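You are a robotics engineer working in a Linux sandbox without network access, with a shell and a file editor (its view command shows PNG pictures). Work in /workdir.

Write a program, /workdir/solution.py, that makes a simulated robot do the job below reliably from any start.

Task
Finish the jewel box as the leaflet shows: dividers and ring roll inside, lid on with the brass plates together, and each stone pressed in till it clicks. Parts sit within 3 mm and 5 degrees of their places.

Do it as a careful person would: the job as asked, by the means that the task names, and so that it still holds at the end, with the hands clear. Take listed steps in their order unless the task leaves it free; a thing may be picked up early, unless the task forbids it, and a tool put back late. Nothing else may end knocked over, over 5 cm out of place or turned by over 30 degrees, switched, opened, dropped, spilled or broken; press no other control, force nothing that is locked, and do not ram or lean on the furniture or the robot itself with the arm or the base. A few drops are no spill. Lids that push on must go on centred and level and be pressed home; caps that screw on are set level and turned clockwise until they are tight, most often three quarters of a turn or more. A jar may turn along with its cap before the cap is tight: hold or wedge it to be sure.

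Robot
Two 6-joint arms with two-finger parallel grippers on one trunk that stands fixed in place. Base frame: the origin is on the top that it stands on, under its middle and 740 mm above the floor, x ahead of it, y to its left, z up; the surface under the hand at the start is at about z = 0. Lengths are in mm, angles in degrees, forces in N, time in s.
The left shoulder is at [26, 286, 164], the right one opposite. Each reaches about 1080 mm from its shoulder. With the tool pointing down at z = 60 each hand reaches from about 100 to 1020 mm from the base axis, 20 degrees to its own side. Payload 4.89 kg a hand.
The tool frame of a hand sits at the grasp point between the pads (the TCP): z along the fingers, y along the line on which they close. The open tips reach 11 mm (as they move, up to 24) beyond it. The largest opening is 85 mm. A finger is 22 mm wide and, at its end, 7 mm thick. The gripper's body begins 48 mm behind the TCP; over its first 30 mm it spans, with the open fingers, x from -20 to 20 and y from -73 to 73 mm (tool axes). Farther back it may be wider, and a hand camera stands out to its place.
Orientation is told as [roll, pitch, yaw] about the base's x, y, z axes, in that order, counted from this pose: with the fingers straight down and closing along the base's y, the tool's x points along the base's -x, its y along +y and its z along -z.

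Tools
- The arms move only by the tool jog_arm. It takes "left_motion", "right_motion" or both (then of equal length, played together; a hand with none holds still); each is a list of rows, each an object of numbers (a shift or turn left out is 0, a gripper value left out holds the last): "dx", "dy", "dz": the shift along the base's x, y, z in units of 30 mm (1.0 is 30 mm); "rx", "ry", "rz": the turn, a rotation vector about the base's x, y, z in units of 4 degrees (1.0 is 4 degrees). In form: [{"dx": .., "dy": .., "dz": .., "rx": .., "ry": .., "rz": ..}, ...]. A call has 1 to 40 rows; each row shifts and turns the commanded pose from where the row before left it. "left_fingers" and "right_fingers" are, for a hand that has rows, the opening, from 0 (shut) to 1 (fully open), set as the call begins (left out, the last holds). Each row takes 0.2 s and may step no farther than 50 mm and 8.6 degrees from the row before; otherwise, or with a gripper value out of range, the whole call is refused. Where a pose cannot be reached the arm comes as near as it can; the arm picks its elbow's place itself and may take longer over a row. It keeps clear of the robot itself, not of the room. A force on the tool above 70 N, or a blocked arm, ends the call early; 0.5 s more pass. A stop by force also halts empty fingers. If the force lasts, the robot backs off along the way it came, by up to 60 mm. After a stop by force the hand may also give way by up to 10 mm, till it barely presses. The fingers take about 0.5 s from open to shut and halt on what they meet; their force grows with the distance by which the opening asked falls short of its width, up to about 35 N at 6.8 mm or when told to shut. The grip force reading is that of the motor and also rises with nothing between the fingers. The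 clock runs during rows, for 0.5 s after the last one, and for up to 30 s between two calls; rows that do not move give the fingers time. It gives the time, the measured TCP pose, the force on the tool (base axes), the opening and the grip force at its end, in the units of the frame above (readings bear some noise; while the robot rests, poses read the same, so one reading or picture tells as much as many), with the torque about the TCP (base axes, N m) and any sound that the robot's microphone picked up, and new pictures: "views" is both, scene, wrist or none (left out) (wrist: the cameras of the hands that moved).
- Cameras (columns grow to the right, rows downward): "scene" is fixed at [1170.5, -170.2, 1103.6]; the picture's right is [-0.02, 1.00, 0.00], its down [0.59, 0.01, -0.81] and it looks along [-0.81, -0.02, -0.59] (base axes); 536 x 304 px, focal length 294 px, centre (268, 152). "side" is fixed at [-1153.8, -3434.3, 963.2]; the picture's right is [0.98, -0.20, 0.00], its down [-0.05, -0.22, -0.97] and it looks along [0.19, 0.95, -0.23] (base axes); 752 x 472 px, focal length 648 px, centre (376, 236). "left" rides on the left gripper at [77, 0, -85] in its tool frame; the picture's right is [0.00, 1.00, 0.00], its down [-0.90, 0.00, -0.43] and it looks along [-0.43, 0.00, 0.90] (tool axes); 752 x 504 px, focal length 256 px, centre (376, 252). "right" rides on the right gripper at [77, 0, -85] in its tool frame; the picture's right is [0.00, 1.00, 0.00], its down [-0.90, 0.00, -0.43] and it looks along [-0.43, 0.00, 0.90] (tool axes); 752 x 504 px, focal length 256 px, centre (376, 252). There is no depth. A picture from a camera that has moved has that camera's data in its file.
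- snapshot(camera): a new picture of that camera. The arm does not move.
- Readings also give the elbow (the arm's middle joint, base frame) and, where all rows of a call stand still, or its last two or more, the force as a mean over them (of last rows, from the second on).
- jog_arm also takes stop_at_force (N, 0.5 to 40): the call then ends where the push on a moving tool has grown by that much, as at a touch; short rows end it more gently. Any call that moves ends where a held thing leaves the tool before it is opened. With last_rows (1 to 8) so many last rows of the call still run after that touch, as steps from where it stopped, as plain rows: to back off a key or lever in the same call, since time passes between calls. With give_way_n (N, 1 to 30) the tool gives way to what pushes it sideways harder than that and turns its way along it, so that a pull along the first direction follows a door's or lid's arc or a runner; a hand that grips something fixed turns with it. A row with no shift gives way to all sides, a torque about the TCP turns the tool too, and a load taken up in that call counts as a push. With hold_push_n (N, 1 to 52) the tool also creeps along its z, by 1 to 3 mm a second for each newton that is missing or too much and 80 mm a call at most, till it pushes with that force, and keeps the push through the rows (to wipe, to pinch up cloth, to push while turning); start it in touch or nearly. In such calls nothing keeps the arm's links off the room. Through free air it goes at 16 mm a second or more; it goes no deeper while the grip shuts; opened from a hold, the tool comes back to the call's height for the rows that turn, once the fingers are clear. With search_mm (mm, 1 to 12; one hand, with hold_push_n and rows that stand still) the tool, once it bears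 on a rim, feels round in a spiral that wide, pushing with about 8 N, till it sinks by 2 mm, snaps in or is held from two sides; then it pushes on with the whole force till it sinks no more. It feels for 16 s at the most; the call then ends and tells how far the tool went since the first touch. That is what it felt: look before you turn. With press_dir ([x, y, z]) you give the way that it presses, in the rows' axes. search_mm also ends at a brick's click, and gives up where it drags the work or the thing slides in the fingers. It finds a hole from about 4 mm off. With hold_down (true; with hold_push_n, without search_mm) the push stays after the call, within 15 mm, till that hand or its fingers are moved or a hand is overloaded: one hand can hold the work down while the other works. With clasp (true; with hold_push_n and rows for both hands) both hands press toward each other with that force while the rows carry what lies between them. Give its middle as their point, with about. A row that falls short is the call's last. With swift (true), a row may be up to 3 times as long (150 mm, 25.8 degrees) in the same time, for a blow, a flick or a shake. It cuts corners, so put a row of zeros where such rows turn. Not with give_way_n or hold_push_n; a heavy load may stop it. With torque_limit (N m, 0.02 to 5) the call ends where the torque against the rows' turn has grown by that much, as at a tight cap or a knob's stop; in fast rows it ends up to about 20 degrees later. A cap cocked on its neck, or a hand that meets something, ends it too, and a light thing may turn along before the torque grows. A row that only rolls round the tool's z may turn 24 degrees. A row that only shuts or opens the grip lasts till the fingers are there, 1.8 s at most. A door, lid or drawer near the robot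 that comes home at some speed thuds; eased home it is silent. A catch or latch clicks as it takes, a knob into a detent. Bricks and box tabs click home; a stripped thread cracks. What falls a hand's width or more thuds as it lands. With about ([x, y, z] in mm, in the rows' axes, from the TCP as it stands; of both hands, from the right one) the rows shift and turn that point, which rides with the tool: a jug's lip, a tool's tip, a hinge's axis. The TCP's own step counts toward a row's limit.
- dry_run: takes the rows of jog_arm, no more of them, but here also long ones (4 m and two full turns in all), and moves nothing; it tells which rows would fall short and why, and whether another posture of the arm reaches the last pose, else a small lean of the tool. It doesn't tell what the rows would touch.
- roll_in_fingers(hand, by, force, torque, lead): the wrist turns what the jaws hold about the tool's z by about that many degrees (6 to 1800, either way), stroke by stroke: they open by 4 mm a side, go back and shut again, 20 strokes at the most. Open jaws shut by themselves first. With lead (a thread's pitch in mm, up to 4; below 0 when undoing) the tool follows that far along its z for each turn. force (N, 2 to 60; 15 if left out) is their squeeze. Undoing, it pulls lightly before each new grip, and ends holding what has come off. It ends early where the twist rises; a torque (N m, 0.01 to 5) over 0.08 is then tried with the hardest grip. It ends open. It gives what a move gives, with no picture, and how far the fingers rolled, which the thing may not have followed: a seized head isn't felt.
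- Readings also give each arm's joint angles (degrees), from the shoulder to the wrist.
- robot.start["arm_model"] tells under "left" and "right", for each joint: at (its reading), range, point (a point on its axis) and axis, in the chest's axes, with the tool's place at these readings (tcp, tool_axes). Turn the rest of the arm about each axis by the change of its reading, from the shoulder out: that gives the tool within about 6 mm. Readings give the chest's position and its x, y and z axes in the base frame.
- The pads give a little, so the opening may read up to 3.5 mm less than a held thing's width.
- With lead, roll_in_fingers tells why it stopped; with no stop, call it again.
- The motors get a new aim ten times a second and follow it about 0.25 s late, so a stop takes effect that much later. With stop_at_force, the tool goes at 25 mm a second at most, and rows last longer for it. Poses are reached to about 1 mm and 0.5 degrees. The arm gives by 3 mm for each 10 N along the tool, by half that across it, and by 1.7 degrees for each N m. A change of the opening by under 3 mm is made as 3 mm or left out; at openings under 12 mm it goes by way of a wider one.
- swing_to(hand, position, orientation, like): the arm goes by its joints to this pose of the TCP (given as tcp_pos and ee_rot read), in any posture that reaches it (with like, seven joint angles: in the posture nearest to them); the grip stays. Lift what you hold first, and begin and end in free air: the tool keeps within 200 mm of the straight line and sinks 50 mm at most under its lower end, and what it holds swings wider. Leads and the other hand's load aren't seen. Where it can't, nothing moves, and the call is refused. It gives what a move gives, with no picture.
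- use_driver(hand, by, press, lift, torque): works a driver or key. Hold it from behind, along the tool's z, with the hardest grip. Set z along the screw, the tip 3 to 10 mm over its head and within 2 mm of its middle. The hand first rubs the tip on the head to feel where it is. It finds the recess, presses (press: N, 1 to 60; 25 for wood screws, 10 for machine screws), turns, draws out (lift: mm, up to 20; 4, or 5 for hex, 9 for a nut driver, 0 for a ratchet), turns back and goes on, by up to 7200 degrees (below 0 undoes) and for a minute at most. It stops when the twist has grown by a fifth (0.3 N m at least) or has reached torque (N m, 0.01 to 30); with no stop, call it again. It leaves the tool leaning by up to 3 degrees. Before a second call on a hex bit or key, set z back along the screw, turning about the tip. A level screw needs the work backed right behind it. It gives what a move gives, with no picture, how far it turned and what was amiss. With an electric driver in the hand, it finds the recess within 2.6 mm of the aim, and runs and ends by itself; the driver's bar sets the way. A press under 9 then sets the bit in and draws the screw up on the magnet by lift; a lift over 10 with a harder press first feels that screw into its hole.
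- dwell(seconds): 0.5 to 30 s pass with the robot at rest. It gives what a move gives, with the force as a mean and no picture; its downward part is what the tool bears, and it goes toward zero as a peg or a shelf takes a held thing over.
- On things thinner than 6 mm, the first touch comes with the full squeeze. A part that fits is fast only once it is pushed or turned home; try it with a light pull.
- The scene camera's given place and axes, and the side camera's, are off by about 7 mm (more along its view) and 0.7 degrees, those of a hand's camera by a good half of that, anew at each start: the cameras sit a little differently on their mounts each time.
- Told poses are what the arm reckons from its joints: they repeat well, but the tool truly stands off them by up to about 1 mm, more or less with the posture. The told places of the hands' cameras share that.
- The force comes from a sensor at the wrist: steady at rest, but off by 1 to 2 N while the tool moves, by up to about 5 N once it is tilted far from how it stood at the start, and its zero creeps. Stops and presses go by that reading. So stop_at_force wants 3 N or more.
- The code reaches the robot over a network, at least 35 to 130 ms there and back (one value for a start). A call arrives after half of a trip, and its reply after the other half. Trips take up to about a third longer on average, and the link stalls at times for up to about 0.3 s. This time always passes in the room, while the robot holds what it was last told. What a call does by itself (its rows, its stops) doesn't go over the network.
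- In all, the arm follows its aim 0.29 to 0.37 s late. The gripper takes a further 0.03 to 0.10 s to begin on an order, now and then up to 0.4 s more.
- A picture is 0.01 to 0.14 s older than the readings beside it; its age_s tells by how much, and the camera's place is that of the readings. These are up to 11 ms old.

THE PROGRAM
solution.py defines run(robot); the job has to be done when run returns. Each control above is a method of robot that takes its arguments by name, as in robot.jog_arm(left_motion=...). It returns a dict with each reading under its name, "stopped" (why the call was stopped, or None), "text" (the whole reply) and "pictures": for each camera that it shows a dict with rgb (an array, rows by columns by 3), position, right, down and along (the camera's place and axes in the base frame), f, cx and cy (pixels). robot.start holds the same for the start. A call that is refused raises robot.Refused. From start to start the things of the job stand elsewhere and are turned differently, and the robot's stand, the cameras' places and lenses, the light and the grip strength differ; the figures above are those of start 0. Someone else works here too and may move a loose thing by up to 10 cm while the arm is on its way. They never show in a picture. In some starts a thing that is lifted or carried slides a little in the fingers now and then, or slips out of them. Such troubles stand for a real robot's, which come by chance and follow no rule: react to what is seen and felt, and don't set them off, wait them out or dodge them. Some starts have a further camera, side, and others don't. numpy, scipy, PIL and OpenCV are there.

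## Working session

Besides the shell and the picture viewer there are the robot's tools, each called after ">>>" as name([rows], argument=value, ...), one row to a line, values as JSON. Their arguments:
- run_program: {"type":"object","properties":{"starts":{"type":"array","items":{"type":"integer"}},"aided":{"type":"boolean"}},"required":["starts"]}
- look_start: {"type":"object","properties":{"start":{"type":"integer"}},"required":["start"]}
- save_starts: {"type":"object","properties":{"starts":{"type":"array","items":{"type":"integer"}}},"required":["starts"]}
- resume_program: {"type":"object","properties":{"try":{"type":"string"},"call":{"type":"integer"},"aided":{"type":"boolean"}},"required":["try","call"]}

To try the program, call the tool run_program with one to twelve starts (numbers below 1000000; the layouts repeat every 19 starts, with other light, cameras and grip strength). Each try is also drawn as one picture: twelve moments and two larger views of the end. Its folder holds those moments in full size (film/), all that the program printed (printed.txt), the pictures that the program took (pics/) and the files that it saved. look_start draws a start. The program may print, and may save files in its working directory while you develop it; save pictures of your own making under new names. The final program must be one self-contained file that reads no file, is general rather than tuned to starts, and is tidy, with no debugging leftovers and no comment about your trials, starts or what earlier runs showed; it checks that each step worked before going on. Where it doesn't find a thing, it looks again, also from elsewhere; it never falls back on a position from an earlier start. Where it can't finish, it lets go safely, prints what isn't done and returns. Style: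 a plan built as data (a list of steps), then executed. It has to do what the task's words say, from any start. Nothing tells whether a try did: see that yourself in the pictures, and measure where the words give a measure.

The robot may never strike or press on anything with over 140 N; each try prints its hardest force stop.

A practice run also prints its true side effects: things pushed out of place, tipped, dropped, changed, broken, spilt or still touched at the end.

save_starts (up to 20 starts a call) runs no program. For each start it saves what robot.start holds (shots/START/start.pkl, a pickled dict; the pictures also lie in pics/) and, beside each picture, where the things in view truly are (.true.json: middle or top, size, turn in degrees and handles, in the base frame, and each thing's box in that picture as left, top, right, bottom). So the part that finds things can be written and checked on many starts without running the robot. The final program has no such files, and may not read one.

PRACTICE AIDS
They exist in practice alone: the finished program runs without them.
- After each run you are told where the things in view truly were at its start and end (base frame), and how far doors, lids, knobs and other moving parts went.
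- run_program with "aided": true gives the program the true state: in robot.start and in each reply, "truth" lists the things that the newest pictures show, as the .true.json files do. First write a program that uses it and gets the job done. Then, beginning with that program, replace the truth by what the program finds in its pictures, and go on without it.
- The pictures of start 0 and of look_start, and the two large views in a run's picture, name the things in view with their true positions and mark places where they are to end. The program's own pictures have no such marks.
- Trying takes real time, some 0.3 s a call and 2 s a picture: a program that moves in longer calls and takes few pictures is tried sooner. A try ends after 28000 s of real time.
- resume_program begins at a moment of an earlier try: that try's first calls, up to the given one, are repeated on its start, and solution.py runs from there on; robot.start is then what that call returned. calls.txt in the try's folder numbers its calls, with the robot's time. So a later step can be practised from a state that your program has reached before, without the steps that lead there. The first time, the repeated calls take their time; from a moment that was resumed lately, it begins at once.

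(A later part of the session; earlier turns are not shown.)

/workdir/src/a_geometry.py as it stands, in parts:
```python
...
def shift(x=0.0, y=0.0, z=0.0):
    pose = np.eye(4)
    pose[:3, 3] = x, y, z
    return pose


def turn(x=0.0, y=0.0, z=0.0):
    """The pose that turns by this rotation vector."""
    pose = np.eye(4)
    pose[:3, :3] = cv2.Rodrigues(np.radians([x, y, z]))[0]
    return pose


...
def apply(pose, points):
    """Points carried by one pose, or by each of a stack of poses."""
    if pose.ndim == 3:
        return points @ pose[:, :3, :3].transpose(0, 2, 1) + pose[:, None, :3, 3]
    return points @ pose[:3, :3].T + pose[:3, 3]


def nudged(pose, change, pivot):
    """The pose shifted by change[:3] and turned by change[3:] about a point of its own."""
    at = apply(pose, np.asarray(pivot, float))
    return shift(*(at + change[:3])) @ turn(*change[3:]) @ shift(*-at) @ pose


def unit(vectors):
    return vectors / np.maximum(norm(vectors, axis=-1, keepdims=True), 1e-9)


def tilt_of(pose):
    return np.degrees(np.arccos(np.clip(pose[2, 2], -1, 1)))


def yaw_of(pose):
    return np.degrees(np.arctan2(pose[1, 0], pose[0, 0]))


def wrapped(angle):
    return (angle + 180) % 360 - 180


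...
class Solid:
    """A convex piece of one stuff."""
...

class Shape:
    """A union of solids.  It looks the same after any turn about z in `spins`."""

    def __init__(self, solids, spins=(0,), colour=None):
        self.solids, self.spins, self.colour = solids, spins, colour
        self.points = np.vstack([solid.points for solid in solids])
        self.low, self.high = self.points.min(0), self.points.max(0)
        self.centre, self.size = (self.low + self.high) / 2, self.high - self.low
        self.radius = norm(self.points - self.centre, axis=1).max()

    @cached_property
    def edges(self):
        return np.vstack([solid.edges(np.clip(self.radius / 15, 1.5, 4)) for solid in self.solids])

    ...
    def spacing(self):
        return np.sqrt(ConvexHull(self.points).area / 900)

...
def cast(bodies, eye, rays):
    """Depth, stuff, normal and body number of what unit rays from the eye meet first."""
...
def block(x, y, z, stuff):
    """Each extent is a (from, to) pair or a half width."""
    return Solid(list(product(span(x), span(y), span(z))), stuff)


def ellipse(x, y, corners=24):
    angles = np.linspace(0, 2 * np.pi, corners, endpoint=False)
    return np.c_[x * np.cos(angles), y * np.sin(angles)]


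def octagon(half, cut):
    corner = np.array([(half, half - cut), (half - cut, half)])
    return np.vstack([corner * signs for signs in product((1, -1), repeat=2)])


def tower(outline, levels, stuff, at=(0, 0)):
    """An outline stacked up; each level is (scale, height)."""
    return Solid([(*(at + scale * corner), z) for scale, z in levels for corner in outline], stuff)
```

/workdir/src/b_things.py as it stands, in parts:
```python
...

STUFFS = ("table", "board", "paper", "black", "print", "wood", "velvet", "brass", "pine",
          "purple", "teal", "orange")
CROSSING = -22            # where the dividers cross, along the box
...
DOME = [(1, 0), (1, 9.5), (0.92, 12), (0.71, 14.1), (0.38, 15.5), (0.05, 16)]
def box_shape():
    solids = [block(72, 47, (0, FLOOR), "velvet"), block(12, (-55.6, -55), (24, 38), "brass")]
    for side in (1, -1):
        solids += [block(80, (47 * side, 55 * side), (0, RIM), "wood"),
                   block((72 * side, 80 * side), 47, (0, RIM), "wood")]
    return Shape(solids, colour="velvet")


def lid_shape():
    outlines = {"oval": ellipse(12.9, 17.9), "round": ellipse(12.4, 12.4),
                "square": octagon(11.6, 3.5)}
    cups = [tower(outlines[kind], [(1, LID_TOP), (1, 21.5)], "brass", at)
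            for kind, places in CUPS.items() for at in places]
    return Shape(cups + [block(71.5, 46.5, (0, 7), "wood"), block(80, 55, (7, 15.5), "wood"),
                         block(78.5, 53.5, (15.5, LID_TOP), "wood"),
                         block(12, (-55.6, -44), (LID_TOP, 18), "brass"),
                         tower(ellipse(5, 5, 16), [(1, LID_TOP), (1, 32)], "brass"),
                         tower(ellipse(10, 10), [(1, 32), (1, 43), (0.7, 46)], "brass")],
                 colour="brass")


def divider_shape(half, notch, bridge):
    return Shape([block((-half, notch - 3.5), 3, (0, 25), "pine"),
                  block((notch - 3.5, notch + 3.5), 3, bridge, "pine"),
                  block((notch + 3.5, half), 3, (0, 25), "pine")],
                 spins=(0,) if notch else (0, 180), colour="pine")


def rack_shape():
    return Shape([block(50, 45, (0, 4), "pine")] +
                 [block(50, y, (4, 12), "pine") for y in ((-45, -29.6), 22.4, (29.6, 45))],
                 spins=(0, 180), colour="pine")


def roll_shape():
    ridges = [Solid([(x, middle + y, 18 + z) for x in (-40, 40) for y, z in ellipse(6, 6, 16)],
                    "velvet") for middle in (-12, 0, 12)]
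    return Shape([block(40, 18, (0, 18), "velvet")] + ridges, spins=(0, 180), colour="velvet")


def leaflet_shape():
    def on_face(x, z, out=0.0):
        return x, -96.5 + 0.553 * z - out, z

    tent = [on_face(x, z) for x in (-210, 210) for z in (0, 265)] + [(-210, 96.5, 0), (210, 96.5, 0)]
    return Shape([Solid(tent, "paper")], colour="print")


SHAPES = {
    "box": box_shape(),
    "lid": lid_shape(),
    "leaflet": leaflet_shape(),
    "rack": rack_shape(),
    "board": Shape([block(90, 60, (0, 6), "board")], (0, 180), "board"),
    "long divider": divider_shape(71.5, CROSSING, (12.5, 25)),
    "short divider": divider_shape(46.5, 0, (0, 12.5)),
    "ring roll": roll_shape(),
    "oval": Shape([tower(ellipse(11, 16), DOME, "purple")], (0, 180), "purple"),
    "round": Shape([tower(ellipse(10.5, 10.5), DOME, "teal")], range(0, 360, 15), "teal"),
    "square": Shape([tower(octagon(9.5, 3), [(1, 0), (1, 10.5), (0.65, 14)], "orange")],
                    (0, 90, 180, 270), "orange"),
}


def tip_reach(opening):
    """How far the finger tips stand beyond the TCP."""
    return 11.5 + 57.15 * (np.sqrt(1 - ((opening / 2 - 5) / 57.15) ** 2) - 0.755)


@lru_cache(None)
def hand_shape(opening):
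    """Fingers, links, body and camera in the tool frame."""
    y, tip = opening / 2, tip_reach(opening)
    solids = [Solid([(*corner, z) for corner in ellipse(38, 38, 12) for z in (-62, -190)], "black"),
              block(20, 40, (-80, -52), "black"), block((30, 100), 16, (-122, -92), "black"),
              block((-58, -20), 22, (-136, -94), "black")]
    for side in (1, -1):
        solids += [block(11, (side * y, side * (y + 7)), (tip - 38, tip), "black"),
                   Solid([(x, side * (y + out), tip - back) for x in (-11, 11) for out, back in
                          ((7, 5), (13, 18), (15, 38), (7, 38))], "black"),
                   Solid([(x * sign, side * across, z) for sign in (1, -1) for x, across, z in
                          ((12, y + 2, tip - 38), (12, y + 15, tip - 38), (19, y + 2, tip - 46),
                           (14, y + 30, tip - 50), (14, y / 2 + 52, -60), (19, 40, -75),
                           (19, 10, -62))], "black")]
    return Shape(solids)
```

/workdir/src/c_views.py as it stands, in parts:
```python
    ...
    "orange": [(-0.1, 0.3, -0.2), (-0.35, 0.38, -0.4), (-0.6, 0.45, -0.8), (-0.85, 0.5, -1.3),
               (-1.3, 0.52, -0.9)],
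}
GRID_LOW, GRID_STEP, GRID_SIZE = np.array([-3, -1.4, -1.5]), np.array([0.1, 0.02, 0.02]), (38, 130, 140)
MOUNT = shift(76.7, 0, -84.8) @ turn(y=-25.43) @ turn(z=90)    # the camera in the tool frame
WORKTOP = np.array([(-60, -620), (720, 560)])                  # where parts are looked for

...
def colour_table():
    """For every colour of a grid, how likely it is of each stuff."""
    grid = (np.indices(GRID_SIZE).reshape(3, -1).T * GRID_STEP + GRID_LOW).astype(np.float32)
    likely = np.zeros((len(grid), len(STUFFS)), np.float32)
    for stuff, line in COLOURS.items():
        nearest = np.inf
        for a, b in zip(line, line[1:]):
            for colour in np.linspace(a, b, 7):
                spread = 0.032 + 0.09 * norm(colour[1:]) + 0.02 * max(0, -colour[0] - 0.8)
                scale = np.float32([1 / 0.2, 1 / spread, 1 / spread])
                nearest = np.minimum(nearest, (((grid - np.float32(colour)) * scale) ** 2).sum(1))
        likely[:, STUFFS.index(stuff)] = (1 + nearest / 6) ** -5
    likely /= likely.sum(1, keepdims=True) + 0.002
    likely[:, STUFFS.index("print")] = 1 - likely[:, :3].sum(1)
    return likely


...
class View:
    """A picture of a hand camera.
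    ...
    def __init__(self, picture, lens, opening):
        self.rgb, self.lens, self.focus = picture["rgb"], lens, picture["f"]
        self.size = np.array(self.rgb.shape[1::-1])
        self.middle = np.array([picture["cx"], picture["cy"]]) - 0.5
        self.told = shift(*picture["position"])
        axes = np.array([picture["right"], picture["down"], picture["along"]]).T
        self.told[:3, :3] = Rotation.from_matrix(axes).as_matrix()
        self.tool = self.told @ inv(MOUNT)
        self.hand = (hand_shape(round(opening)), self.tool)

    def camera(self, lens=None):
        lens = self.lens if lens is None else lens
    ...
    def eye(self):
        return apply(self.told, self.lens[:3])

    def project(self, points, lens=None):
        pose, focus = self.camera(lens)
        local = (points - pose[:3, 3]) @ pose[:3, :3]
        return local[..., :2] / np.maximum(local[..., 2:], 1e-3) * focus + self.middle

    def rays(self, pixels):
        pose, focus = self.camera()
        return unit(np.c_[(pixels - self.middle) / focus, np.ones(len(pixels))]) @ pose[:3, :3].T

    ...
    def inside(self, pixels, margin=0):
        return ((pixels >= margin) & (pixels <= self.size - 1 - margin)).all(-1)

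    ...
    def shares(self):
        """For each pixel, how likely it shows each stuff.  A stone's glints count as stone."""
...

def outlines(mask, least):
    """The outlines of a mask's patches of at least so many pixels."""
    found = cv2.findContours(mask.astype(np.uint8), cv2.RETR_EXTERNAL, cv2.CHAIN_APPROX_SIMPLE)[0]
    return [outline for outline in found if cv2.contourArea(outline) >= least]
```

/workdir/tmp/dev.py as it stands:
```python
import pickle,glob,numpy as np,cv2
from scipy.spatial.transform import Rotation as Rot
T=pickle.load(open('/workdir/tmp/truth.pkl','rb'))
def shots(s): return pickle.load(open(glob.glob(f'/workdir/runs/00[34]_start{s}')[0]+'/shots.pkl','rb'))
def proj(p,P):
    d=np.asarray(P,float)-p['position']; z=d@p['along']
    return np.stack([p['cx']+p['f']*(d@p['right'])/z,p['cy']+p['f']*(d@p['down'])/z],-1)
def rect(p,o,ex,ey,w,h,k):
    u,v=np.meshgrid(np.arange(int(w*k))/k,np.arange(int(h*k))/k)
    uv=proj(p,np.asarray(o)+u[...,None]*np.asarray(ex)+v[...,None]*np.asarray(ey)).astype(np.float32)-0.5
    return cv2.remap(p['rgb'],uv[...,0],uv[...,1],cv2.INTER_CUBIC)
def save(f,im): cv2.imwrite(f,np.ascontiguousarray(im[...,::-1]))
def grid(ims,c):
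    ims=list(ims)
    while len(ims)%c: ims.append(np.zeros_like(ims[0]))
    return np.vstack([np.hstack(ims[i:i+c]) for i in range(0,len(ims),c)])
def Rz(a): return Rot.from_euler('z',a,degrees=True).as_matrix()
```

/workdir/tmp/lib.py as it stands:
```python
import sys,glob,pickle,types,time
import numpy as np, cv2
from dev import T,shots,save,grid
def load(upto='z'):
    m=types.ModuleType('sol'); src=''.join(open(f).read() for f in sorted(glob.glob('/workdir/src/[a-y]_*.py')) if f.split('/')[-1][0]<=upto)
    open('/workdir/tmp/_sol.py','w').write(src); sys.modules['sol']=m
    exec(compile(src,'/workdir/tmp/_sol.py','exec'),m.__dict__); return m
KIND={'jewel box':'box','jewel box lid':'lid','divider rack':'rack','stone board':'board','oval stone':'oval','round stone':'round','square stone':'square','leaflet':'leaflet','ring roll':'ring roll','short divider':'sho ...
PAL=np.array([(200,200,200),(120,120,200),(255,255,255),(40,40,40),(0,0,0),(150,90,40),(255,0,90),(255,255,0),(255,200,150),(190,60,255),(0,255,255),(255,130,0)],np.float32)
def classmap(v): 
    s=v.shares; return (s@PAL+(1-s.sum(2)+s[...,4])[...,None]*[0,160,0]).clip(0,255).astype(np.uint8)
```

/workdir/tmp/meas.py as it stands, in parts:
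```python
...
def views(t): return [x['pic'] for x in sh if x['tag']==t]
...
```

View /workdir/tmp/a.png

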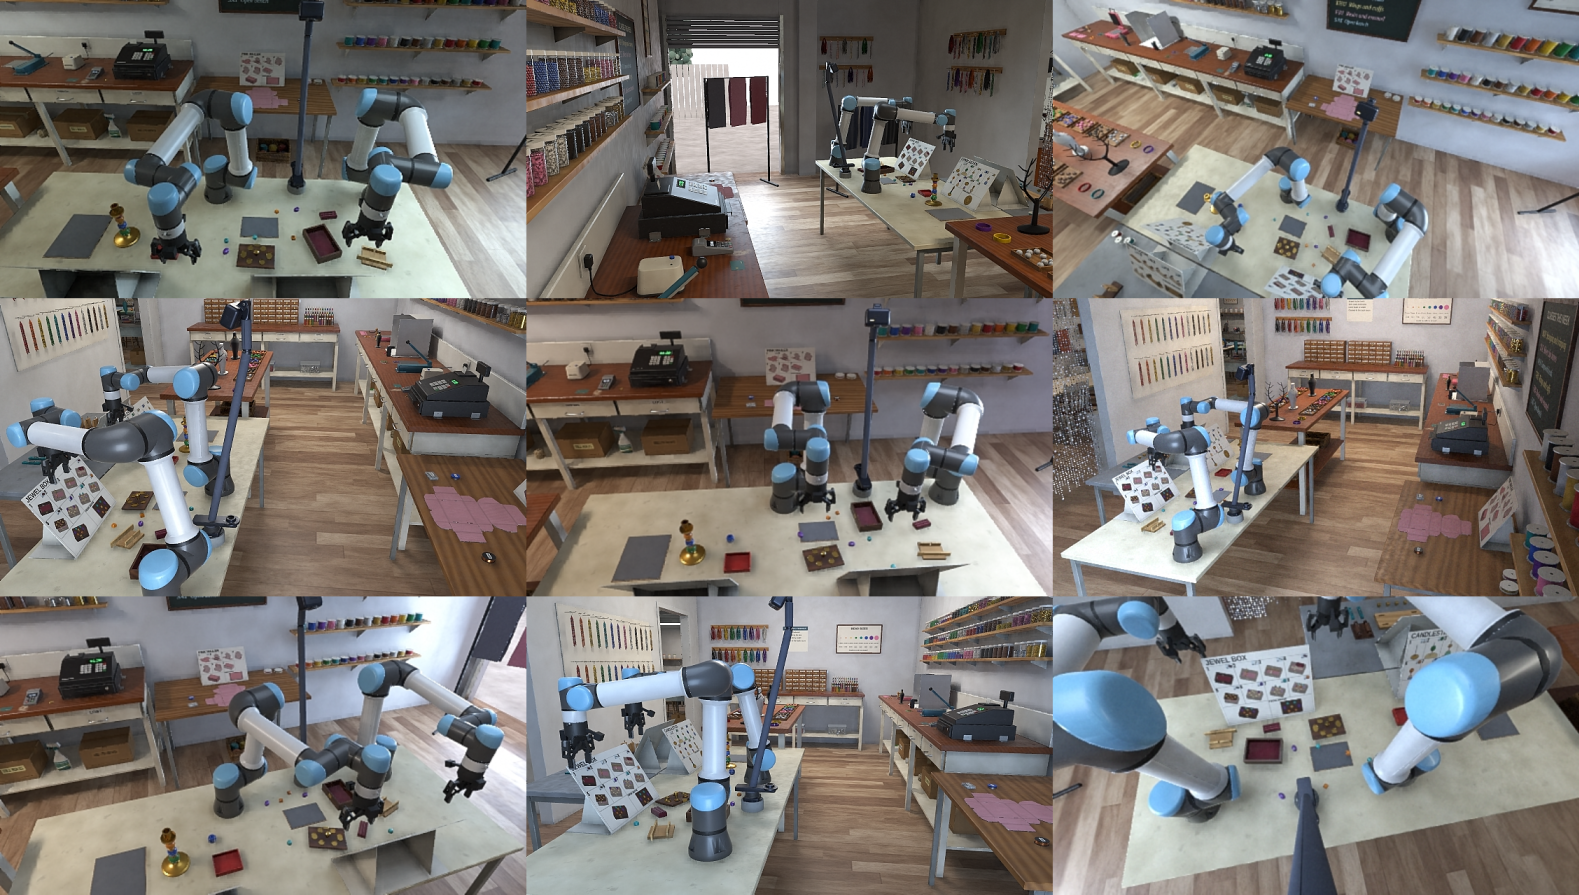

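```bash
cd /workdir/src; python - <<'E'
s=open('b_things.py').read()
s=s.replace('''STUFFS = ("table", "board", "paper", "black", "print", "wood", "velvet", "brass", "pine",
          "purple", "teal", "orange")''','''STUFFS = ("table", "board", "paper", "black", "wood", "velvet", "brass", "pine",
          "purple", "teal", "orange", "red", "blue")''')
a=s.index('def leaflet_shape'); b=s.index('def tip_reach')
s=s[:a]+'''def leaflet_shape():
    tent = [(x, y, z) for x in (-210, 210) for y, z in ((-96.5, 0), (50, 265), (96.5, 0))]
    return Shape([Solid(tent, "paper")])


def stone_shape(outline, levels, stuff, spin, rests):
    return Shape([tower(outline, levels, stuff)], range(0, 360, spin), rests)


UPRIGHT, UPSIDE_DOWN, ON_FACE, ON_BACK, ON_END = (0, 0), (180, 0), (90, 0), (-90, 0), (0, 90)
SHAPES = {
    "box": box_shape(),
    "lid": lid_shape(),
    "leaflet": leaflet_shape(),
    "rack": rack_shape(),
    "board": Shape([block(90, 60, (0, 6), "board")], (0, 180)),
    "tray": Shape([block(55, 45, (0, 22), "red")], (0, 180)),
    "bead": stone_shape(ellipse(18, 18), [(0.6, 0), (1, 15), (0.6, 30)], "blue", 15, [UPRIGHT]),
    "long divider": divider_shape(71.5, CROSSING, (12.5, 25)),
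    "short divider": divider_shape(46.5, 0, (0, 12.5)),
    "ring roll": roll_shape(),
    "oval": stone_shape(ellipse(11, 16, 32), DOME, "purple", 180, [UPRIGHT, UPSIDE_DOWN, ON_END]),
    "round": stone_shape(ellipse(10.5, 10.5), DOME, "teal", 15, [UPRIGHT, UPSIDE_DOWN, ON_END]),
    "square": stone_shape(octagon(9.5, 3), [(1, 0), (1, 10.5), (0.65, 14)], "orange", 90,
                          [UPRIGHT, UPSIDE_DOWN, ON_END]),
}


'''+s[b:]
s=s.replace('Shape(solids, colour="velvet")','Shape(solids)').replace('''"brass")],
                 colour="brass")''','"brass")])').replace('spins=(0,) if notch else (0, 180), colour="pine")','(0,) if notch else (0, 180), [UPRIGHT, UPSIDE_DOWN, ON_FACE, ON_BACK])').replace('spins=(0, 180), colour="pine")','(0, 180))').replace('''+ ridges, spins=(0, 180), colour="velvet")''','''+ ridges, (0, 180),
                 [UPRIGHT, UPSIDE_DOWN, ON_FACE, ON_END])''')
s=s.replace('UPRIGHT, UPSIDE_DOWN, ON_FACE, ON_BACK, ON_END = (0, 0), (180, 0), (90, 0), (-90, 0), (0, 90)\nSHAPES','SHAPES')
open('b_things.py','w').write(s)
s=open('a_geometry.py').read()
s=s.replace('''class Shape:
    """A union of solids.  It looks the same after any turn about z in `spins`."""

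    def __init__(self, solids, spins=(0,), colour=None):
        self.solids, self.spins, self.colour = solids, spins, colour
''','''UPRIGHT, UPSIDE_DOWN, ON_FACE, ON_BACK, ON_END = (0, 0), (180, 0), (90, 0), (-90, 0), (0, 90)


class Shape:
    """A union of solids.

    It looks the same after any turn about z in `spins`; `rests` are the ways it can lie.
    """

    def __init__(self, solids, spins=(0,), rests=(UPRIGHT,)):
        self.solids, self.spins, self.rests = solids, spins, rests
        self.stuffs = sorted({solid.stuff for solid in solids})
''').replace('area / 900','area / 600')
open('a_geometry.py','w').write(s)
s=open('c_views.py').read()
s=s.replace('''               (-1.3, 0.52, -0.9)],
''','''               (-1.3, 0.52, -0.9)],
    "red": [(-0.25, 0.45, -0.04), (-0.75, 0.9, -0.02), (-1.3, 1.2, -0.1)],
    "blue": [(-0.5, -0.22, 0.4), (-0.9, -0.45, 0.6), (-1.4, -0.55, 0.7)],
''').replace('''    likely /= likely.sum(1, keepdims=True) + 0.002
    likely[:, STUFFS.index("print")] = 1 - likely[:, :3].sum(1)
    return likely
''','''    return likely / (likely.sum(1, keepdims=True) + 0.002)
''').replace('(38, 130, 140)','(38, 140, 140)').replace('(-60, -620), (720, 560)','(-80, -700), (720, 560)')
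s=s.replace('''        self.hand = (hand_shape(round(opening)), self.tool)
''','''        self.hand = (hand_shape(round(opening)), self.tool)
        self.layers = {}
''')
s=s.replace('''

def outlines(''','''
    def drawn(self, bodies):
        """Depth and stuff of the hand and these bodies, at every third pixel and a little wider."""
        lattice = self.lattice(3)
        depth, stuff = np.full(lattice.shape[:2], 1e5, np.float32), np.zeros(lattice.shape[:2], int)
        for shape, pose in [self.hand, *bodies]:
            key = id(shape), pose.round(2).tobytes(), self.lens.round().tobytes()
            if key not in self.layers:
                own, stuffs, _, _ = cast([(shape, pose)], self.eye, self.rays(lattice.reshape(-1, 2)))
                own = np.minimum(own, 1e5).astype(np.float32).reshape(depth.shape)
                stuffs = stuffs.astype(np.uint8).reshape(depth.shape)
                wider = np.ones((3, 3))
                self.layers[key] = (cv2.erode(own, wider),
                                    np.where(own < 1e5, stuffs, cv2.dilate(stuffs, wider)))
            own, stuffs = self.layers[key]
            depth, stuff = np.minimum(depth, own), np.where(own < depth, stuffs, stuff)
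        return depth, stuff


def sample(image, pixels):
    """The image's values at a 2-D array of pixels."""
    return cv2.remap(image, pixels.astype(np.float32), None, cv2.INTER_LINEAR,
                     borderMode=cv2.BORDER_REPLICATE)


def outlines(''')
open('c_views.py','w').write(s)
E
cat > d_fit.py <<'E'


# ---------------------------------------------------------------- fitting shapes to pictures

class Evidence:
    """How well the colours in some views speak for a shape here or there, among known bodies."""

    def __init__(self, shape, views, others):
        self.shape, self.maps = shape, []
        for view in views:
            depth, behind = view.drawn(others)
            behind = cv2.resize(behind.astype(np.uint8), tuple(view.size),
                                interpolation=cv2.INTER_NEAREST)
            gains = {}
            for stuff in shape.stuffs:
                gain = 2 * view.shares[..., stuff] - 1
                explained = (behind == stuff) | (behind == STUFFS.index("paper"))
                gains[stuff] = np.where(explained, np.minimum(gain, 0), gain)
            self.maps.append((view, depth, gains))

    @staticmethod
    def _in_sight(view, depth, points):
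        pixels = view.project(points)
        cell = np.clip(np.rint(pixels / 3), 0, np.array(depth.shape[::-1]) - 1).astype(int)
        clear = norm(points - view.eye, axis=-1) < depth[cell[..., 1], cell[..., 0]] + 6
        return pixels, view.inside(pixels) & clear

    def at(self, points):
        """For a 2-D array of points, how surely the views show the shape's colours there."""
        total, count = 0, 0.5
        for view, depth, gains in self.maps:
            pixels, seen = self._in_sight(view, depth, points)
            total = total + seen * sample(np.max(list(gains.values()), 0), pixels)
            count = count + seen
        return total / count

    def rate(self, poses):
        """For each pose: the area that agrees less the area that does not, and the share seen."""
        skin, normals, stuffs = self.shape.skin
        points, normals = apply(poses, skin), normals @ poses[:, :3, :3].transpose(0, 2, 1)
        score, area, whole = 0, 0, 0
        for view, depth, gains in self.maps:
            pixels, seen = self._in_sight(view, depth, points)
            way = view.eye - points
            facing = np.maximum((normals * way).sum(2), 0) / norm(way, axis=2)
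            for stuff, gain in gains.items():
                own = stuffs == stuff
                score = score + (facing[:, own] * seen[:, own] * sample(gain, pixels[:, own])).sum(1)
            area, whole = area + (facing * seen).sum(1), whole + facing.sum(1) / len(self.maps)
        return score / whole, area / whole, whole

    def climb(self, pose, spread, rounds=6):
        """The best pose near this one, by sampling ever closer around the best."""
        chance, spread = np.random.default_rng(0), np.array(spread, float)
        middle = np.zeros(6)
        for _ in range(rounds):
            changes = np.vstack([middle, middle + spread * chance.normal(size=(79, 6))])
            poses = np.array([nudged(pose, change, self.shape.centre) for change in changes])
            score, _, whole = self.rate(poses)
            best = np.argsort(-score * whole)[:8]
            middle, spread = changes[best].mean(0), 0.3 * spread + 0.7 * changes[best].std(0)
        return poses[best[0]], (score * whole)[best[0]]


Edges = namedtuple("Edges", "view points pixels across before after")


def expected_edges(view, shape, pose, others):
    """The shape's edges that the view should show, with the stuff on either side."""
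    point, along, one, two = shape.edges.transpose(1, 0, 2)
    way = apply(inv(pose), view.eye) - point
    sees_one, sees_two = (one * way).sum(1) > 0, (two * way).sum(1) > 0
    sharp = (sees_one != sees_two) | (sees_one & ((one * two).sum(1) < 0.8))
    point, along = point[sharp], along[sharp]
    world = apply(pose, point)
    pixels = view.project(world)
    step = view.project(apply(pose, point + along)) - pixels
    across = unit(step) @ [[0, 1], [-1, 0]]
    bodies = [(shape, pose), view.hand, *others]
    offsets = np.array([0, -0.3, 0.3, -3, 3])[:, None, None]
    hits = cast(bodies, view.eye, view.rays((pixels + offsets * across).reshape(-1, 2)))
    depth, stuff, normal, number = (hit.reshape(5, len(point), *hit.shape[1:]) for hit in hits)
    depth = np.minimum(depth, 1e5)
    shows = ((stuff[1] != stuff[2]) | ((normal[1] * normal[2]).sum(1) < 0.8) |
             (abs(depth[1] - depth[2]) > 4))
    keep = (shows & view.inside(pixels, 8) & (depth[0] > norm(world - view.eye, axis=1) - 1) &
            (number[1:3] == 0).any(0) & (number != 1).all(0))
    return Edges(view, point[keep], pixels[keep], across[keep], stuff[1, keep], stuff[2, keep])


def found_edges(edges, reach):
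    """How far off each expected edge the likeliest true one lies, and how clear it is (0 to 1)."""
    view, count = edges.view, len(edges.points)
    if not count:
        return np.zeros(0), np.zeros(0)
    steps = np.arange(-np.ceil(reach) - 2, np.ceil(reach) + 2.1, 0.5)
    line = edges.pixels[:, None] + steps[:, None] * edges.across[:, None]
    along = (edges.across @ [[0, 1], [-1, 0]])[:, None]
    colours = np.mean([sample(view.smooth, line + k * along) for k in (-1, 0, 1)], 0)
    slope = norm(colours[:, 6:-2] - colours[:, 2:-6], axis=2)
    level = colours[:, 4:-4].mean(2)
    clear = slope / (slope + 0.08 * level + 4)
    cell = np.clip(np.rint(line), 0, view.size - 1).astype(int)
    side = (view.shares[cell[..., 1], cell[..., 0], edges.before[:, None]] -
            view.shares[cell[..., 1], cell[..., 0], edges.after[:, None]])
    fitting = np.clip(side[:, :-8] - side[:, 8:], -1, 1)
    steps = steps[4:-4]
    merit = np.sqrt(slope) * clear * (1.3 + fitting) * np.exp(-0.5 * (steps / reach) ** 2)
    merit[:, 1:-1] *= (slope[:, 1:-1] >= slope[:, :-2]) & (slope[:, 1:-1] >= slope[:, 2:])
    row, peak = np.arange(count), 1 + merit[:, 1:-1].argmax(1)
    a, b, c = (slope[row, peak + k] for k in (-1, 0, 1))
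    offset = steps[peak] + 0.25 * np.clip((a - c) / np.minimum(a - 2 * b + c, -1e-6), -1, 1)
    return offset, clear[row, peak] * (merit[row, peak] > 0) * (fitting[row, peak] > -0.5)


def edge_support(shape, pose, views, others):
    """The number of expected edge points that are there less those that are not, and of all."""
    support = total = 0
    for view in views:
        offset, clear = found_edges(expected_edges(view, shape, pose, others), 2)
        support += (np.minimum(1.3 * clear, 1) * np.exp(-0.5 * (offset / 0.7) ** 2) - 0.35).sum()
        total += len(offset)
    return support, total


LEVEL = (20, 20, 0.01, 0.01, 0.01, 10)     # how far a pose may be off: shifts and turns
NEARLY_LEVEL = (20, 20, 1, 0.2, 0.2, 10)
FREE = (20, 20, 10, 10, 10, 10)
LENS_PLAY = np.array([4, 4, 6, 0.5, 0.5, 0.5, 0.3])


def fit(bodies, views, others, play, reaches=(4, 2.5, 1.5), frame=np.eye(4), calibrate=False):
    """The poses at which the bodies' edges best meet those in the views.

    `play` is taken along the axes of `frame`.  With `calibrate` the views' lens is fitted too.
    """
    axes, lens = frame[:3, :3], views[0].lens
    scale = np.r_[np.tile(play, len(bodies)), LENS_PLAY if calibrate else []]
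    state = np.r_[np.zeros(6 * len(bodies)), lens if calibrate else []]

    def poses_of(values):
        return [nudged(pose, np.r_[axes @ change[:3], axes @ change[3:]], shape.centre)
                for (shape, pose), change in zip(bodies, values[:6 * len(bodies)].reshape(-1, 6))]

    def misses(values):
        poses, trial = poses_of(values), values[-7:] if calibrate else None
        return np.concatenate([((edges.view.project(apply(poses[index], edges.points), trial) -
                                 edges.pixels) * edges.across).sum(1) - offset
                               for index, edges, offset, _ in seen])

    for reach in reaches:
        now = [(shape, pose) for (shape, _), pose in zip(bodies, poses_of(state))]
        seen = []
        for (index, body), view in product(enumerate(now), views):
            edges = expected_edges(view, *body, now[:index] + now[index + 1:] + others)
            seen.append((index, edges, *found_edges(edges, reach)))
        clear, start = np.concatenate([entry[3] for entry in seen]), state
        base = misses(start)
        slopes = np.array([(misses(start + 0.01 * step) - base) / 0.01 for step in np.eye(len(state))]).T
        for width in np.geomspace(reach, reach / 4, 6):
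            weight = clear ** 2 / (1 + ((base + slopes @ (state - start)) / width) ** 2) ** 2
            weighted = slopes.T * weight
            state = np.linalg.solve(weighted @ slopes + np.diag(scale ** -2),
                                    weighted @ (slopes @ start - base))
        if calibrate:
            lens[:] = state[-7:]
    return poses_of(state)
E
cat > e_scene.py <<'E'


# ---------------------------------------------------------------- what lies where

class Thing:
    """A thing on the table.  Its pose is None while it is not known."""

    def __init__(self, kind, name=None):
        self.kind, self.name, self.shape = kind, name or kind, SHAPES[kind]
        self.pose = self.last_seen = None

    @property
    def body(self):
        return self.shape, self.pose

    @property
    def centre(self):
        return apply(self.pose, self.shape.centre)

    def lose(self):
        if self.pose is not None:
            self.last_seen, self.pose = self.centre, None


class Terrain:
    """The height of whatever stands on each spot of the table."""

    ORIGIN, SIZE = np.array([-500, -1100]), (2000, 1500)

    def __init__(self, bodies):
        self.height = np.zeros(self.SIZE, np.float32)
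        self.widened = {0: self.height}
        for shape, pose in bodies:
            for solid in shape.solids:
                self._add(apply(pose, solid.points), solid.planes[:, :3] @ pose[:3, :3].T)

    def _add(self, points, normals):
        corners = points[:, :2] - self.ORIGIN
        low = np.clip(np.floor(corners.min(0)), 0, self.SIZE[::-1]).astype(int)
        high = np.clip(np.ceil(corners.max(0)) + 1, 0, self.SIZE[::-1]).astype(int)
        patch = self.height[low[1]:high[1], low[0]:high[0]]
        if not patch.size:
            return
        top = np.zeros(patch.shape, np.float32)
        cv2.fillConvexPoly(top, cv2.convexHull(np.rint(corners - low).astype(np.int32)),
                           float(points[:, 2].max()))
        x, y = (np.arange(a, b) + origin for a, b, origin in zip(low, high, self.ORIGIN))
        for normal in normals[normals[:, 2] > 0.1]:
            plane = (points @ normal).max() - normal[0] * x - normal[1] * y[:, None]
            top = np.minimum(top, plane / normal[2] + 0.5)
        np.maximum(patch, top, out=patch)

    def under(self, points, margin=0):
        """The greatest height within `margin` of each point."""
        if margin not in self.widened:
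            disc = cv2.getStructuringElement(cv2.MORPH_ELLIPSE, (2 * margin + 1,) * 2)
            self.widened[margin] = cv2.dilate(self.height, disc)
        cell = np.clip(np.rint(points[..., :2] - self.ORIGIN), 0, np.array(self.SIZE[::-1]) - 1)
        return self.widened[margin][cell[..., 1].astype(int), cell[..., 0].astype(int)]

    def gap(self, points, margin=0):
        """How far the lowest of each set of points stays above what is under it."""
        return (points[..., 2] - self.under(points, margin)).min(-1)


def resting(shape, rest, yaw, spot):
    """The pose of a shape that lies in this way with its middle over a spot of a level surface."""
    pose = turn(z=yaw) @ turn(*rest) @ shift(*-shape.centre)
    return shift(spot[0], spot[1], spot[2] - apply(pose, shape.points)[:, 2].min()) @ pose


def yaws_of(shape, rest, step):
    """The turns about the vertical that make a difference to a shape lying in this way."""
    return range(0, 360 // len(shape.spins) if rest in (UPRIGHT, UPSIDE_DOWN) else 360, step)


class Scene:
    """All things, and the ways to find them in views."""

    def __init__(self, things):
        self.things = things

    def bodies(self, *left_out):
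        return [thing.body for thing in self.things
                if thing.pose is not None and thing not in left_out]

    def spots(self, thing, evidence, terrain, near):
        """Places on top of the terrain where the views show the thing's colours."""
        shape = thing.shape
        low, high = WORKTOP if near is None else np.clip(near[:2] + [[-160], [160]], *WORKTOP)
        ground = np.dstack(np.meshgrid(np.arange(low[0], high[0], 3), np.arange(low[1], high[1], 3), [0]))
        blur, spots = np.sort(shape.size)[1] / 10 + 0.5, []
        for margin in (0, 12):
            ground[..., 2] = terrain.under(ground, margin)
            likely = np.maximum(evidence.at(ground + [0, 0, shape.size.min() * 0.6]), 0)
            likely = cv2.GaussianBlur(likely, (0, 0), blur)
            peaks = (likely == cv2.dilate(likely, np.ones((7, 7)))) & (likely > 0.12)
            for spot in ground[peaks][np.argsort(-likely[peaks])[:5]]:
                if all(norm(spot - other) > 5 for other in spots):
                    spots.append(spot)
        return spots

    def find(self, thing, views, near=None):
        """Searches the views for a thing, roughly; tells whether it is there."""
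        shape, others = thing.shape, self.bodies(thing)
        evidence, trials = Evidence(shape, views, others), []
        terrain = Terrain(others if len(shape.rests) > 1 or thing.kind == "lid" else [])
        for spot, rest in product(self.spots(thing, evidence, terrain, near), shape.rests):
            poses = np.array([resting(shape, rest, yaw, spot) for yaw in yaws_of(shape, rest, 15)])
            score, _, whole = evidence.rate(poses)
            score *= whole * (1 if rest == UPRIGHT else 0.9)
            trials += [(score[k], rest, poses[k]) for k in np.argsort(-score)[:2]]
        trials.sort(key=lambda trial: -trial[0])
        best, stray = (0, None), 3 + shape.radius / 7
        for _, rest, pose in trials[:5]:
            pose, score = evidence.climb(pose, (stray, stray, 0, 0, 0, 10))
            best = max(best, (score * (1 if rest == UPRIGHT else 0.9), pose), key=lambda b: b[0])
        if best[1] is not None:
            score, seen, _ = (value[0] for value in evidence.rate(best[1][None]))
            if seen > 0.4 and score > 0.3 * seen:
                thing.pose = best[1]
                return True
        return False
E
cd ../tmp; sed -i 's/^PAL=.*/PAL=np.array([(200,200,200),(120,120,200),(255,255,255),(40,40,40),(150,90,40),(255,0,90),(255,255,0),(255,200,150),(190,60,255),(0,255,255),(255,130,0),(255,0,0),(0,0,255)],np.float32)/; s/(1-s.sum(2)+s\[...,4\])/(1-s.sum(2))/' lib.py
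cat >> lib.py <<'E'
KIND.update({'scrap tray':'tray','cracked bead':'bead'})
def err(S,kind,pose,truth):
    """(xy error, z error, yaw error, tilt, true tilt) against the nearest true thing of that kind"""
    sh=S.SHAPES[kind]; c=S.apply(pose,sh.centre)
    ts=[t for t in truth if KIND.get(t['name'])==kind]
    if not ts: return None
    t=min(ts,key=lambda t:np.linalg.norm(c-t['centre'])); d=c-t['centre']
    y=min((S.wrapped(S.yaw_of(pose)+sp-t['yaw']) for sp in sh.spins),key=abs) if kind not in('round','bead') else 0
    return np.hypot(*d[:2]),d[2],y,S.tilt_of(pose),t['tilt']
def overlay(S,v,bodies,others=(),k=1,crop=None):
    im=cv2.resize(v.rgb,None,fx=k,fy=k,interpolation=cv2.INTER_CUBIC)
    for i,(sh,p) in enumerate(bodies):
        e=S.expected_edges(v,sh,p,list(bodies[:i])+list(bodies[i+1:])+list(others))
        for u in e.pixels: cv2.circle(im,tuple(np.rint((u+.5)*k-.5).astype(int).tolist()),0 if k<3 else 1,(0,255,0),-1)
    if crop:
        u=np.clip(v.project(S.apply(bodies[0][1],bodies[0][0].centre)),crop,v.size-crop).astype(int)
        im=im[(u[1]-crop)*k:(u[1]+crop)*k,(u[0]-crop)*k:(u[0]+crop)*k]
    return im
E
cat > t_survey.py <<'E'
from lib import *
S=load('e'); globals().update({k:v for k,v in S.__dict__.items() if k[0]!='_'})
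for s in map(int,sys.argv[1:]):
    L={h:np.zeros(7) for h in('left','right')}
    V=[View(x['pic'],L[x['hand']],85) for x in shots(s)]
    th=[Thing(k) for k in('leaflet','leaflet','box','lid','tray','bead','board','rack','ring roll','oval','oval','round','round','square','square')]
    sc=Scene(th); out=[]; t0=time.time()
    for t in th:
        t1=time.time(); ok=sc.find(t,V)
        if t.kind=='lid':
            for h in L:
                fit([th[2].body,t.body],[v for v in V if v.lens is L[h]],sc.bodies(th[2],t),(5,5,.01,.01,.01,3),(8,5,3,2),calibrate=True)
        e=err(S,t.kind,t.pose,T[s]) if ok else None
        out.append(f"{t.kind[:4]}:"+('-' if not ok else '?' if e is None else f"{e[0]:.0f},{e[2]:.0f}"+(f",T{e[3]:.0f}" if e[3]>1 else '')))
    print(s,f'{time.time()-t0:.0f}s',' '.join(out),flush=True)
E
export OMP_NUM_THREADS=1; python t_survey.py 0 1 2 3 & python t_survey.py 10 11 12 13; wait
```

```text
0 24s leaf:88,-1 leaf:780,-13 box:2,0 lid:6,1 tray:5,1 bead:3,0 boar:4,3 rack:3,1 ring:5,3,T90 oval:4,0 oval:4,5 roun:4,0 roun:4,0 squa:6,-0,T90 squa:4,2
10 26s leaf:86,0 leaf:675,-79 box:3,-3 lid:2,1 tray:1,0 bead:5,0 boar:2,3 rack:2,1 ring:4,-0,T90 oval:3,-1,T180 oval:4,2 roun:3,0 roun:1,0 squa:4,12,T90 squa:1,44,T90
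1 25s leaf:83,1 leaf:685,-47 box:5,-1 lid:4,0 tray:3,0 bead:- boar:8,4 rack:3,1 ring:3,-1 oval:3,0 oval:4,3 roun:3,0 roun:3,0 squa:3,0 squa:3,2,T180
11 25s leaf:38,-15 leaf:49,-3 box:3,0 lid:3,0 tray:4,0 bead:4,0 boar:2,2 rack:4,0 ring:3,-0,T90 oval:4,-1,T180 oval:3,-6 roun:4,0,T180 roun:2,0,T180 squa:3,3,T90 squa:4,-4,T180
2 24s leaf:85,5 leaf:717,-61 box:1,0 lid:2,1 tray:3,1 bead:2,0 boar:2,-0 rack:1,1 ring:3,1,T90 oval:2,0 oval:1,-0 roun:1,0 roun:2,0 squa:3,-5 squa:2,2
12 25s leaf:82,36 leaf:440,169 box:3,-1 lid:2,1 tray:4,0 bead:? boar:3,1 rack:2,1 ring:3,-0,T90 oval:2,1 oval:2,-2 roun:1,0 roun:1,0 squa:0,-2 squa:2,3
3 23s leaf:88,2 leaf:775,155 box:2,-178 lid:3,1 tray:2,0 bead:- boar:3,3 rack:2,-0 ring:2,0,T90 oval:2,-1 oval:3,-4 roun:3,0 roun:4,0,T180 squa:1,6,T90 squa:3,5,T90
13 26s leaf:31,-14 leaf:109,-62 box:3,180 lid:3,-0 tray:1,0 bead:? boar:4,3 rack:3,-0 ring:2,4,T90 oval:1,-0 oval:4,20,T90 roun:1,0 roun:1,0 squa:1,8 squa:3,32
```

```bash
cd /workdir/src; python - <<'E'
s=open('d_fit.py').read()
s=s.replace("facing = np.maximum((normals * way).sum(2), 0) / norm(way, axis=2)","facing = np.maximum((normals * way).sum(2), 0) / norm(way, axis=2) ** 3")
open('d_fit.py','w').write(s)
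E
cd ../tmp; export OMP_NUM_THREADS=1; python -m cProfile -s tottime t_survey.py 0 | head -24 & python t_survey.py 11 13; wait
```

```text
0 26s leaf:39,-162 leaf:773,-11 box:3,0 lid:6,1 tray:5,0 bead:3,0 boar:4,3 rack:4,1 ring:3,-5,T90 oval:4,1 oval:4,6 roun:4,0 roun:4,0 squa:6,-1,T90 squa:4,2
         1407826 function calls (1393091 primitive calls) in 26.235 seconds

   Ordered by: internal time

   ncalls  tottime  percall  cumtime  percall filename:lineno(function)
    31476    7.574    0.000    7.574    0.000 {method 'reduce' of 'numpy.ufunc' objects}
      414    3.662    0.009   18.099    0.044 _sol.py:505(rate)
     3720    3.242    0.001    3.444    0.001 _sol.py:383(project)
     2664    1.921    0.001   11.377    0.004 _sol.py:489(_in_sight)
     3450    1.139    0.000    1.139    0.000 {remap}
      159    1.087    0.007    1.087    0.007 {dilate}
        1    0.945    0.945    1.221    1.221 _sol.py:331(colour_table)
     8974    0.933    0.000    4.463    0.000 _linalg.py:2623(norm)
     2712    0.816    0.000    2.633    0.001 _sol.py:402(inside)
     3343    0.812    0.000    0.812    0.000 _methods.py:98(_clip)
    36475    0.333    0.000    0.333    0.000 _sol.py:46(apply)
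      162    0.305    0.002    0.571    0.004 _sol.py:153(cast)
       15    0.294    0.020    2.656    0.177 _sol.py:476(__init__)
        6    0.253    0.042    1.634    0.272 _sol.py:429(shares)
     8032    0.237    0.000    0.237    0.000 {method 'astype' of 'numpy.ndarray' objects}
    33578    0.222    0.000    0.222    0.000 {Rodrigues}
    28180    0.217    0.000    0.680    0.000 _sol.py:53(nudged)
       72    0.143    0.002    0.143    0.002 {GaussianBlur}
11 26s leaf:- leaf:- box:3,0 lid:3,2 tray:4,1 bead:4,0 boar:2,1 rack:4,-0 ring:3,-1,T90 oval:4,-1,T180 oval:4,-4 roun:5,0 roun:3,0 squa:3,-4,T90 squa:5,11,T90
13 26s leaf:14,-2 leaf:109,-59 box:3,-179 lid:3,-0 tray:1,0 bead:? boar:5,3 rack:3,-0 ring:2,3,T90 oval:1,-0 oval:4,20,T90 roun:1,0 roun:0,0 squa:1,-1 squa:3,32
```

```bash
cd /workdir/src; python - <<'E'
s=open('d_fit.py').read()
a=s.index('    @staticmethod\n    def _in_sight'); b=s.index('    def climb')
s=s[:a]+'''    @staticmethod
    def _in_sight(view, depth, poses, points):
        """Columns, rows and distances of the points at each pose, and whether they can be seen."""
        camera, focus = view.camera()
        local = (inv(camera) @ poses).astype(np.float32)
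        x, y, z = (local[:, k, :3] @ points.T.astype(np.float32) + local[:, k, 3:] for k in range(3))
        distance, scale = np.sqrt(x * x + y * y + z * z), np.float32(focus) / np.maximum(z, 1)
        column, row = x * scale + float(view.middle[0]), y * scale + float(view.middle[1])
        return column, row, distance, distance < cv2.remap(depth, column, row, cv2.INTER_NEAREST) + 6

    def at(self, points):
        """For a 2-D array of points, how surely the views show the shape's colours there."""
        total, count = 0, 0.5
        for view, depth, gains in self.maps:
            column, row, _, seen = (part.reshape(points.shape[:2]) for part in self._in_sight(
                view, depth, np.array([shift(*line[0]) for line in points]) @ shift(*-points[0, 0]),
                points[0]))
            best = np.maximum.reduce(list(gains.values()))
            total = total + seen * cv2.remap(best, column, row, cv2.INTER_LINEAR)
            count = count + seen
        return total / count

    def rate(self, poses):
        """For each pose: the area that agrees less the area that does not, the area seen, and all."""
        skin, normals, stuffs = self.shape.skin
        score = area = whole = 0
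        for view, depth, gains in self.maps:
            column, row, distance, seen = self._in_sight(view, depth, poses, skin)
            eye = inv(poses)[:, :3] @ np.r_[view.eye, 1]
            facing = np.maximum(eye @ normals.T - (skin * normals).sum(1), 0) / distance ** 3
            whole, facing = whole + facing.sum(1) / len(self.maps), facing * seen
            area = area + facing.sum(1)
            for stuff, gain in gains.items():
                score = score + (facing * cv2.remap(gain, column, row, cv2.INTER_LINEAR)) @ (stuffs == stuff)
        return score, area, whole

'''+s[b:]
# simpler at()
a=s.index('    def at(self, points)'); b=s.index('    def rate(')
s=s[:a]+'''    def at(self, points):
        """For a 2-D array of points, how surely the views show the shape's colours there."""
        total, count = 0, 0.5
        for view, depth, gains in self.maps:
            local = apply(inv(view.camera()[0]), points).astype(np.float32)
            column, row, _, seen = self._in_sight(view, depth, *local.transpose(2, 0, 1))
            best = np.maximum.reduce(list(gains.values()))
            total = total + seen * cv2.remap(best, column, row, cv2.INTER_LINEAR)
            count = count + seen
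        return total / count

'''+s[b:]
a=s.index('    @staticmethod\n    def _in_sight'); b=s.index('    def at(')
s=s[:a]+'''    @staticmethod
    def _in_sight(view, depth, x, y, z):
        """Columns, rows and distances of points in the camera's frame, and whether they show."""
        distance, scale = np.sqrt(x * x + y * y + z * z), float(view.camera()[1]) / np.maximum(z, 1)
        column, row = x * scale + float(view.middle[0]), y * scale + float(view.middle[1])
        return column, row, distance, distance < cv2.remap(depth, column, row, cv2.INTER_NEAREST) + 6

'''+s[b:]
s=s.replace('''            column, row, distance, seen = self._in_sight(view, depth, poses, skin)
''','''            local = (inv(view.camera()[0]) @ poses)[:, :3].transpose(1, 0, 2).astype(np.float32)
            column, row, distance, seen = self._in_sight(
                view, depth, *(local[..., :3] @ np.float32(skin.T) + local[..., 3:]))
''')
s=s.replace('''            behind = cv2.resize(behind.astype(np.uint8), tuple(view.size),
                                interpolation=cv2.INTER_NEAREST)
''','')
s=s.replace('''            score, _, whole = self.rate(poses)
            best = np.argsort(-score * whole)[:8]''','''            score = self.rate(poses)[0]
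            best = np.argsort(-score)[:8]''').replace("(score * whole)[best[0]]","score[best[0]]")
open('d_fit.py','w').write(s)
s=open('c_views.py').read()
s=s.replace('''at every third pixel and a little wider."""''','''drawn coarsely and a little too wide."""''')
s=s.replace('''        depth, stuff = np.full(lattice.shape[:2], 1e5, np.float32), np.zeros(lattice.shape[:2], int)
''','''        depth = np.full(lattice.shape[:2], 1e5, np.float32)
        stuff = np.zeros(lattice.shape[:2], np.uint8)
''').replace("self.rays(lattice.reshape(-1, 2)))","self.rays(lattice.reshape(-1, 2) + 1))")
s=s.replace("        return depth, stuff\n","        return [cv2.resize(image, tuple(self.size), interpolation=cv2.INTER_NEAREST)\n                for image in (depth, stuff)]\n")
open('c_views.py','w').write(s)
s=open('e_scene.py').read()
s=s.replace('''            score, _, whole = evidence.rate(poses)
            score *= whole * (1 if rest == UPRIGHT else 0.9)
''','''            score = evidence.rate(poses)[0] * (1 if rest == UPRIGHT else 0.9)
''').replace('''            score, seen, _ = (value[0] for value in evidence.rate(best[1][None]))
            if seen > 0.4 and score > 0.3 * seen:''','''            score, seen, whole = (value[0] for value in evidence.rate(best[1][None]))
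            if seen > 0.4 * whole and score > 0.3 * seen:''')
open('e_scene.py','w').write(s)
s=open('b_things.py').read()
s=s.replace('''    tent = [(x, y, z) for x in (-210, 210) for y, z in ((-96.5, 0), (50, 265), (96.5, 0))]
    return Shape([Solid(tent, "paper")])''','''    profile = (-96.5, 0), (50, 265), (53, 265), (-93.5, 0)
    return Shape([Solid([(x, y, z) for x in (-210, 210) for y, z in profile], "paper")])''')
open('b_things.py','w').write(s)
E
cd ../tmp; python - <<'E'
s=open('lib.py').read()
s=s.replace("c=S.apply(pose,sh.centre)\n","c=S.apply(pose,sh.centre if kind!='leaflet' else np.array([0,0,132.]))\n")
open('lib.py','w').write(s)
E
export OMP_NUM_THREADS=1; python t_survey.py 0 1 2 3 4 5 6 7 8 & python t_survey.py 10 11 12 13 14 15 16 17 18; wait
```

```text
0 8s leaf:3,-1 leaf:749,-23 box:3,0 lid:6,1 tray:5,0 bead:3,0 boar:4,3 rack:4,1 ring:5,3,T90 oval:4,0 oval:4,6 roun:4,0 roun:4,0 squa:6,-1,T90 squa:4,2
10 9s leaf:4,1 leaf:557,143 box:2,-1 lid:2,1 tray:1,0 bead:3,0 boar:3,3 rack:4,1 ring:6,-1,T90 oval:2,3 oval:2,-2,T180 roun:2,0 roun:1,0 squa:1,-1,T90 squa:2,17,T90
1 7s leaf:43,-10 leaf:702,-88 box:4,0 lid:4,1 tray:3,0 bead:- boar:8,3 rack:3,1 ring:3,2,T90 oval:3,0 oval:4,3 roun:3,0 roun:3,0 squa:4,-0 squa:3,-1,T180
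11 7s leaf:3,1 leaf:37,-4 box:3,0 lid:3,2 tray:4,1 bead:4,0 boar:2,1 rack:4,-0 ring:3,-1,T90 oval:4,-1,T180 oval:4,-4 roun:5,0 roun:3,0 squa:3,-3,T90 squa:5,12,T90
2 6s leaf:- leaf:- box:1,0 lid:2,2 tray:3,0 bead:2,0 boar:2,-0 rack:1,1 ring:2,1,T90 oval:1,1 oval:2,1 roun:2,0 roun:2,0 squa:3,-4 squa:2,4
12 7s leaf:2,1 leaf:- box:3,-1 lid:1,1 tray:3,0 bead:? boar:3,1 rack:2,1 ring:3,-2,T90 oval:2,2 oval:2,-2 roun:2,0 roun:1,0 squa:2,5 squa:0,-1
3 7s leaf:2,4 leaf:755,-86 box:2,-178 lid:3,1 tray:2,0 bead:- boar:3,3 rack:2,-0 ring:2,1,T90 oval:2,-1 oval:3,-2 roun:3,0 roun:3,0 squa:3,5,T90 squa:1,6,T90
13 7s leaf:5,-2 leaf:65,-35 box:3,-179 lid:3,-0 tray:1,-0 bead:? boar:4,3 rack:3,0 ring:2,2,T90 oval:1,0 oval:4,16,T90 roun:1,0 roun:0,0 squa:1,-1 squa:3,32
4 7s leaf:- leaf:- box:3,-179 lid:5,-180 tray:3,-0 bead:1,0 boar:4,4 rack:3,1 ring:3,-1,T90 oval:3,-6 oval:3,5 roun:2,0 roun:3,0 squa:2,5 squa:2,1
14 7s leaf:23,4 leaf:750,-10 box:2,-1 lid:1,1 tray:4,-0 bead:? boar:3,3 rack:2,1 ring:4,-0,T90 oval:3,1 oval:2,-1 roun:2,0 roun:3,0 squa:2,10 squa:2,3
5 7s leaf:20,6 leaf:798,-8 box:7,2 lid:4,2 tray:2,1 bead:3,0 boar:2,4 rack:2,1 ring:4,-0,T90 oval:2,3 oval:4,3 roun:3,0 roun:3,0 squa:3,-15,T90 squa:2,4
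15 7s leaf:3,0 leaf:765,-24 box:4,1 lid:2,-179 tray:1,1 bead:3,0 boar:2,3 rack:2,0 ring:5,4,T90 oval:1,-0 oval:1,-0,T180 roun:2,0,T180 roun:0,0,T180 squa:1,-3,T90 squa:0,9,T90
6 7s leaf:22,-11 leaf:866,-6 box:3,-178 lid:6,1 tray:3,0 bead:5,0 boar:3,-3 rack:2,-0 ring:4,-1,T90 oval:3,3 oval:2,1 roun:2,0 roun:2,0,T180 squa:2,3,T90 squa:3,-3
16 7s leaf:4,-0 leaf:644,-94 box:4,-179 lid:3,1 tray:5,-0 bead:5,0 boar:4,2 rack:2,1 ring:2,-5,T90 oval:1,-3 oval:4,7 roun:2,0 roun:2,0 squa:2,4 squa:4,-2,T90
7 6s leaf:- leaf:- box:7,-1 lid:5,-0 tray:3,1 bead:3,0 boar:8,3 rack:1,0 ring:3,-1,T90 oval:2,-1 oval:3,-1 roun:3,0 roun:1,0 squa:4,3 squa:4,4
17 6s leaf:33,9 leaf:724,-64 box:2,-1 lid:5,180 tray:6,0 bead:? boar:5,3 rack:1,1 ring:1,1,T90 oval:4,-2 oval:4,2 roun:2,0 roun:4,0 squa:2,-1 squa:3,8
8 7s leaf:6,-2 leaf:777,-20 box:3,0 lid:0,2 tray:2,0 bead:1,0 boar:1,3 rack:2,1 ring:3,1,T90 oval:2,-2 oval:1,-2 roun:2,0 roun:2,0 squa:- squa:-
18 7s leaf:6,-2 leaf:708,-91 box:1,1 lid:2,1 tray:2,1 bead:? boar:4,1 rack:1,0 ring:2,0,T90 oval:1,0 oval:1,0 roun:0,0 roun:0,0 squa:1,0 squa:2,-5
```

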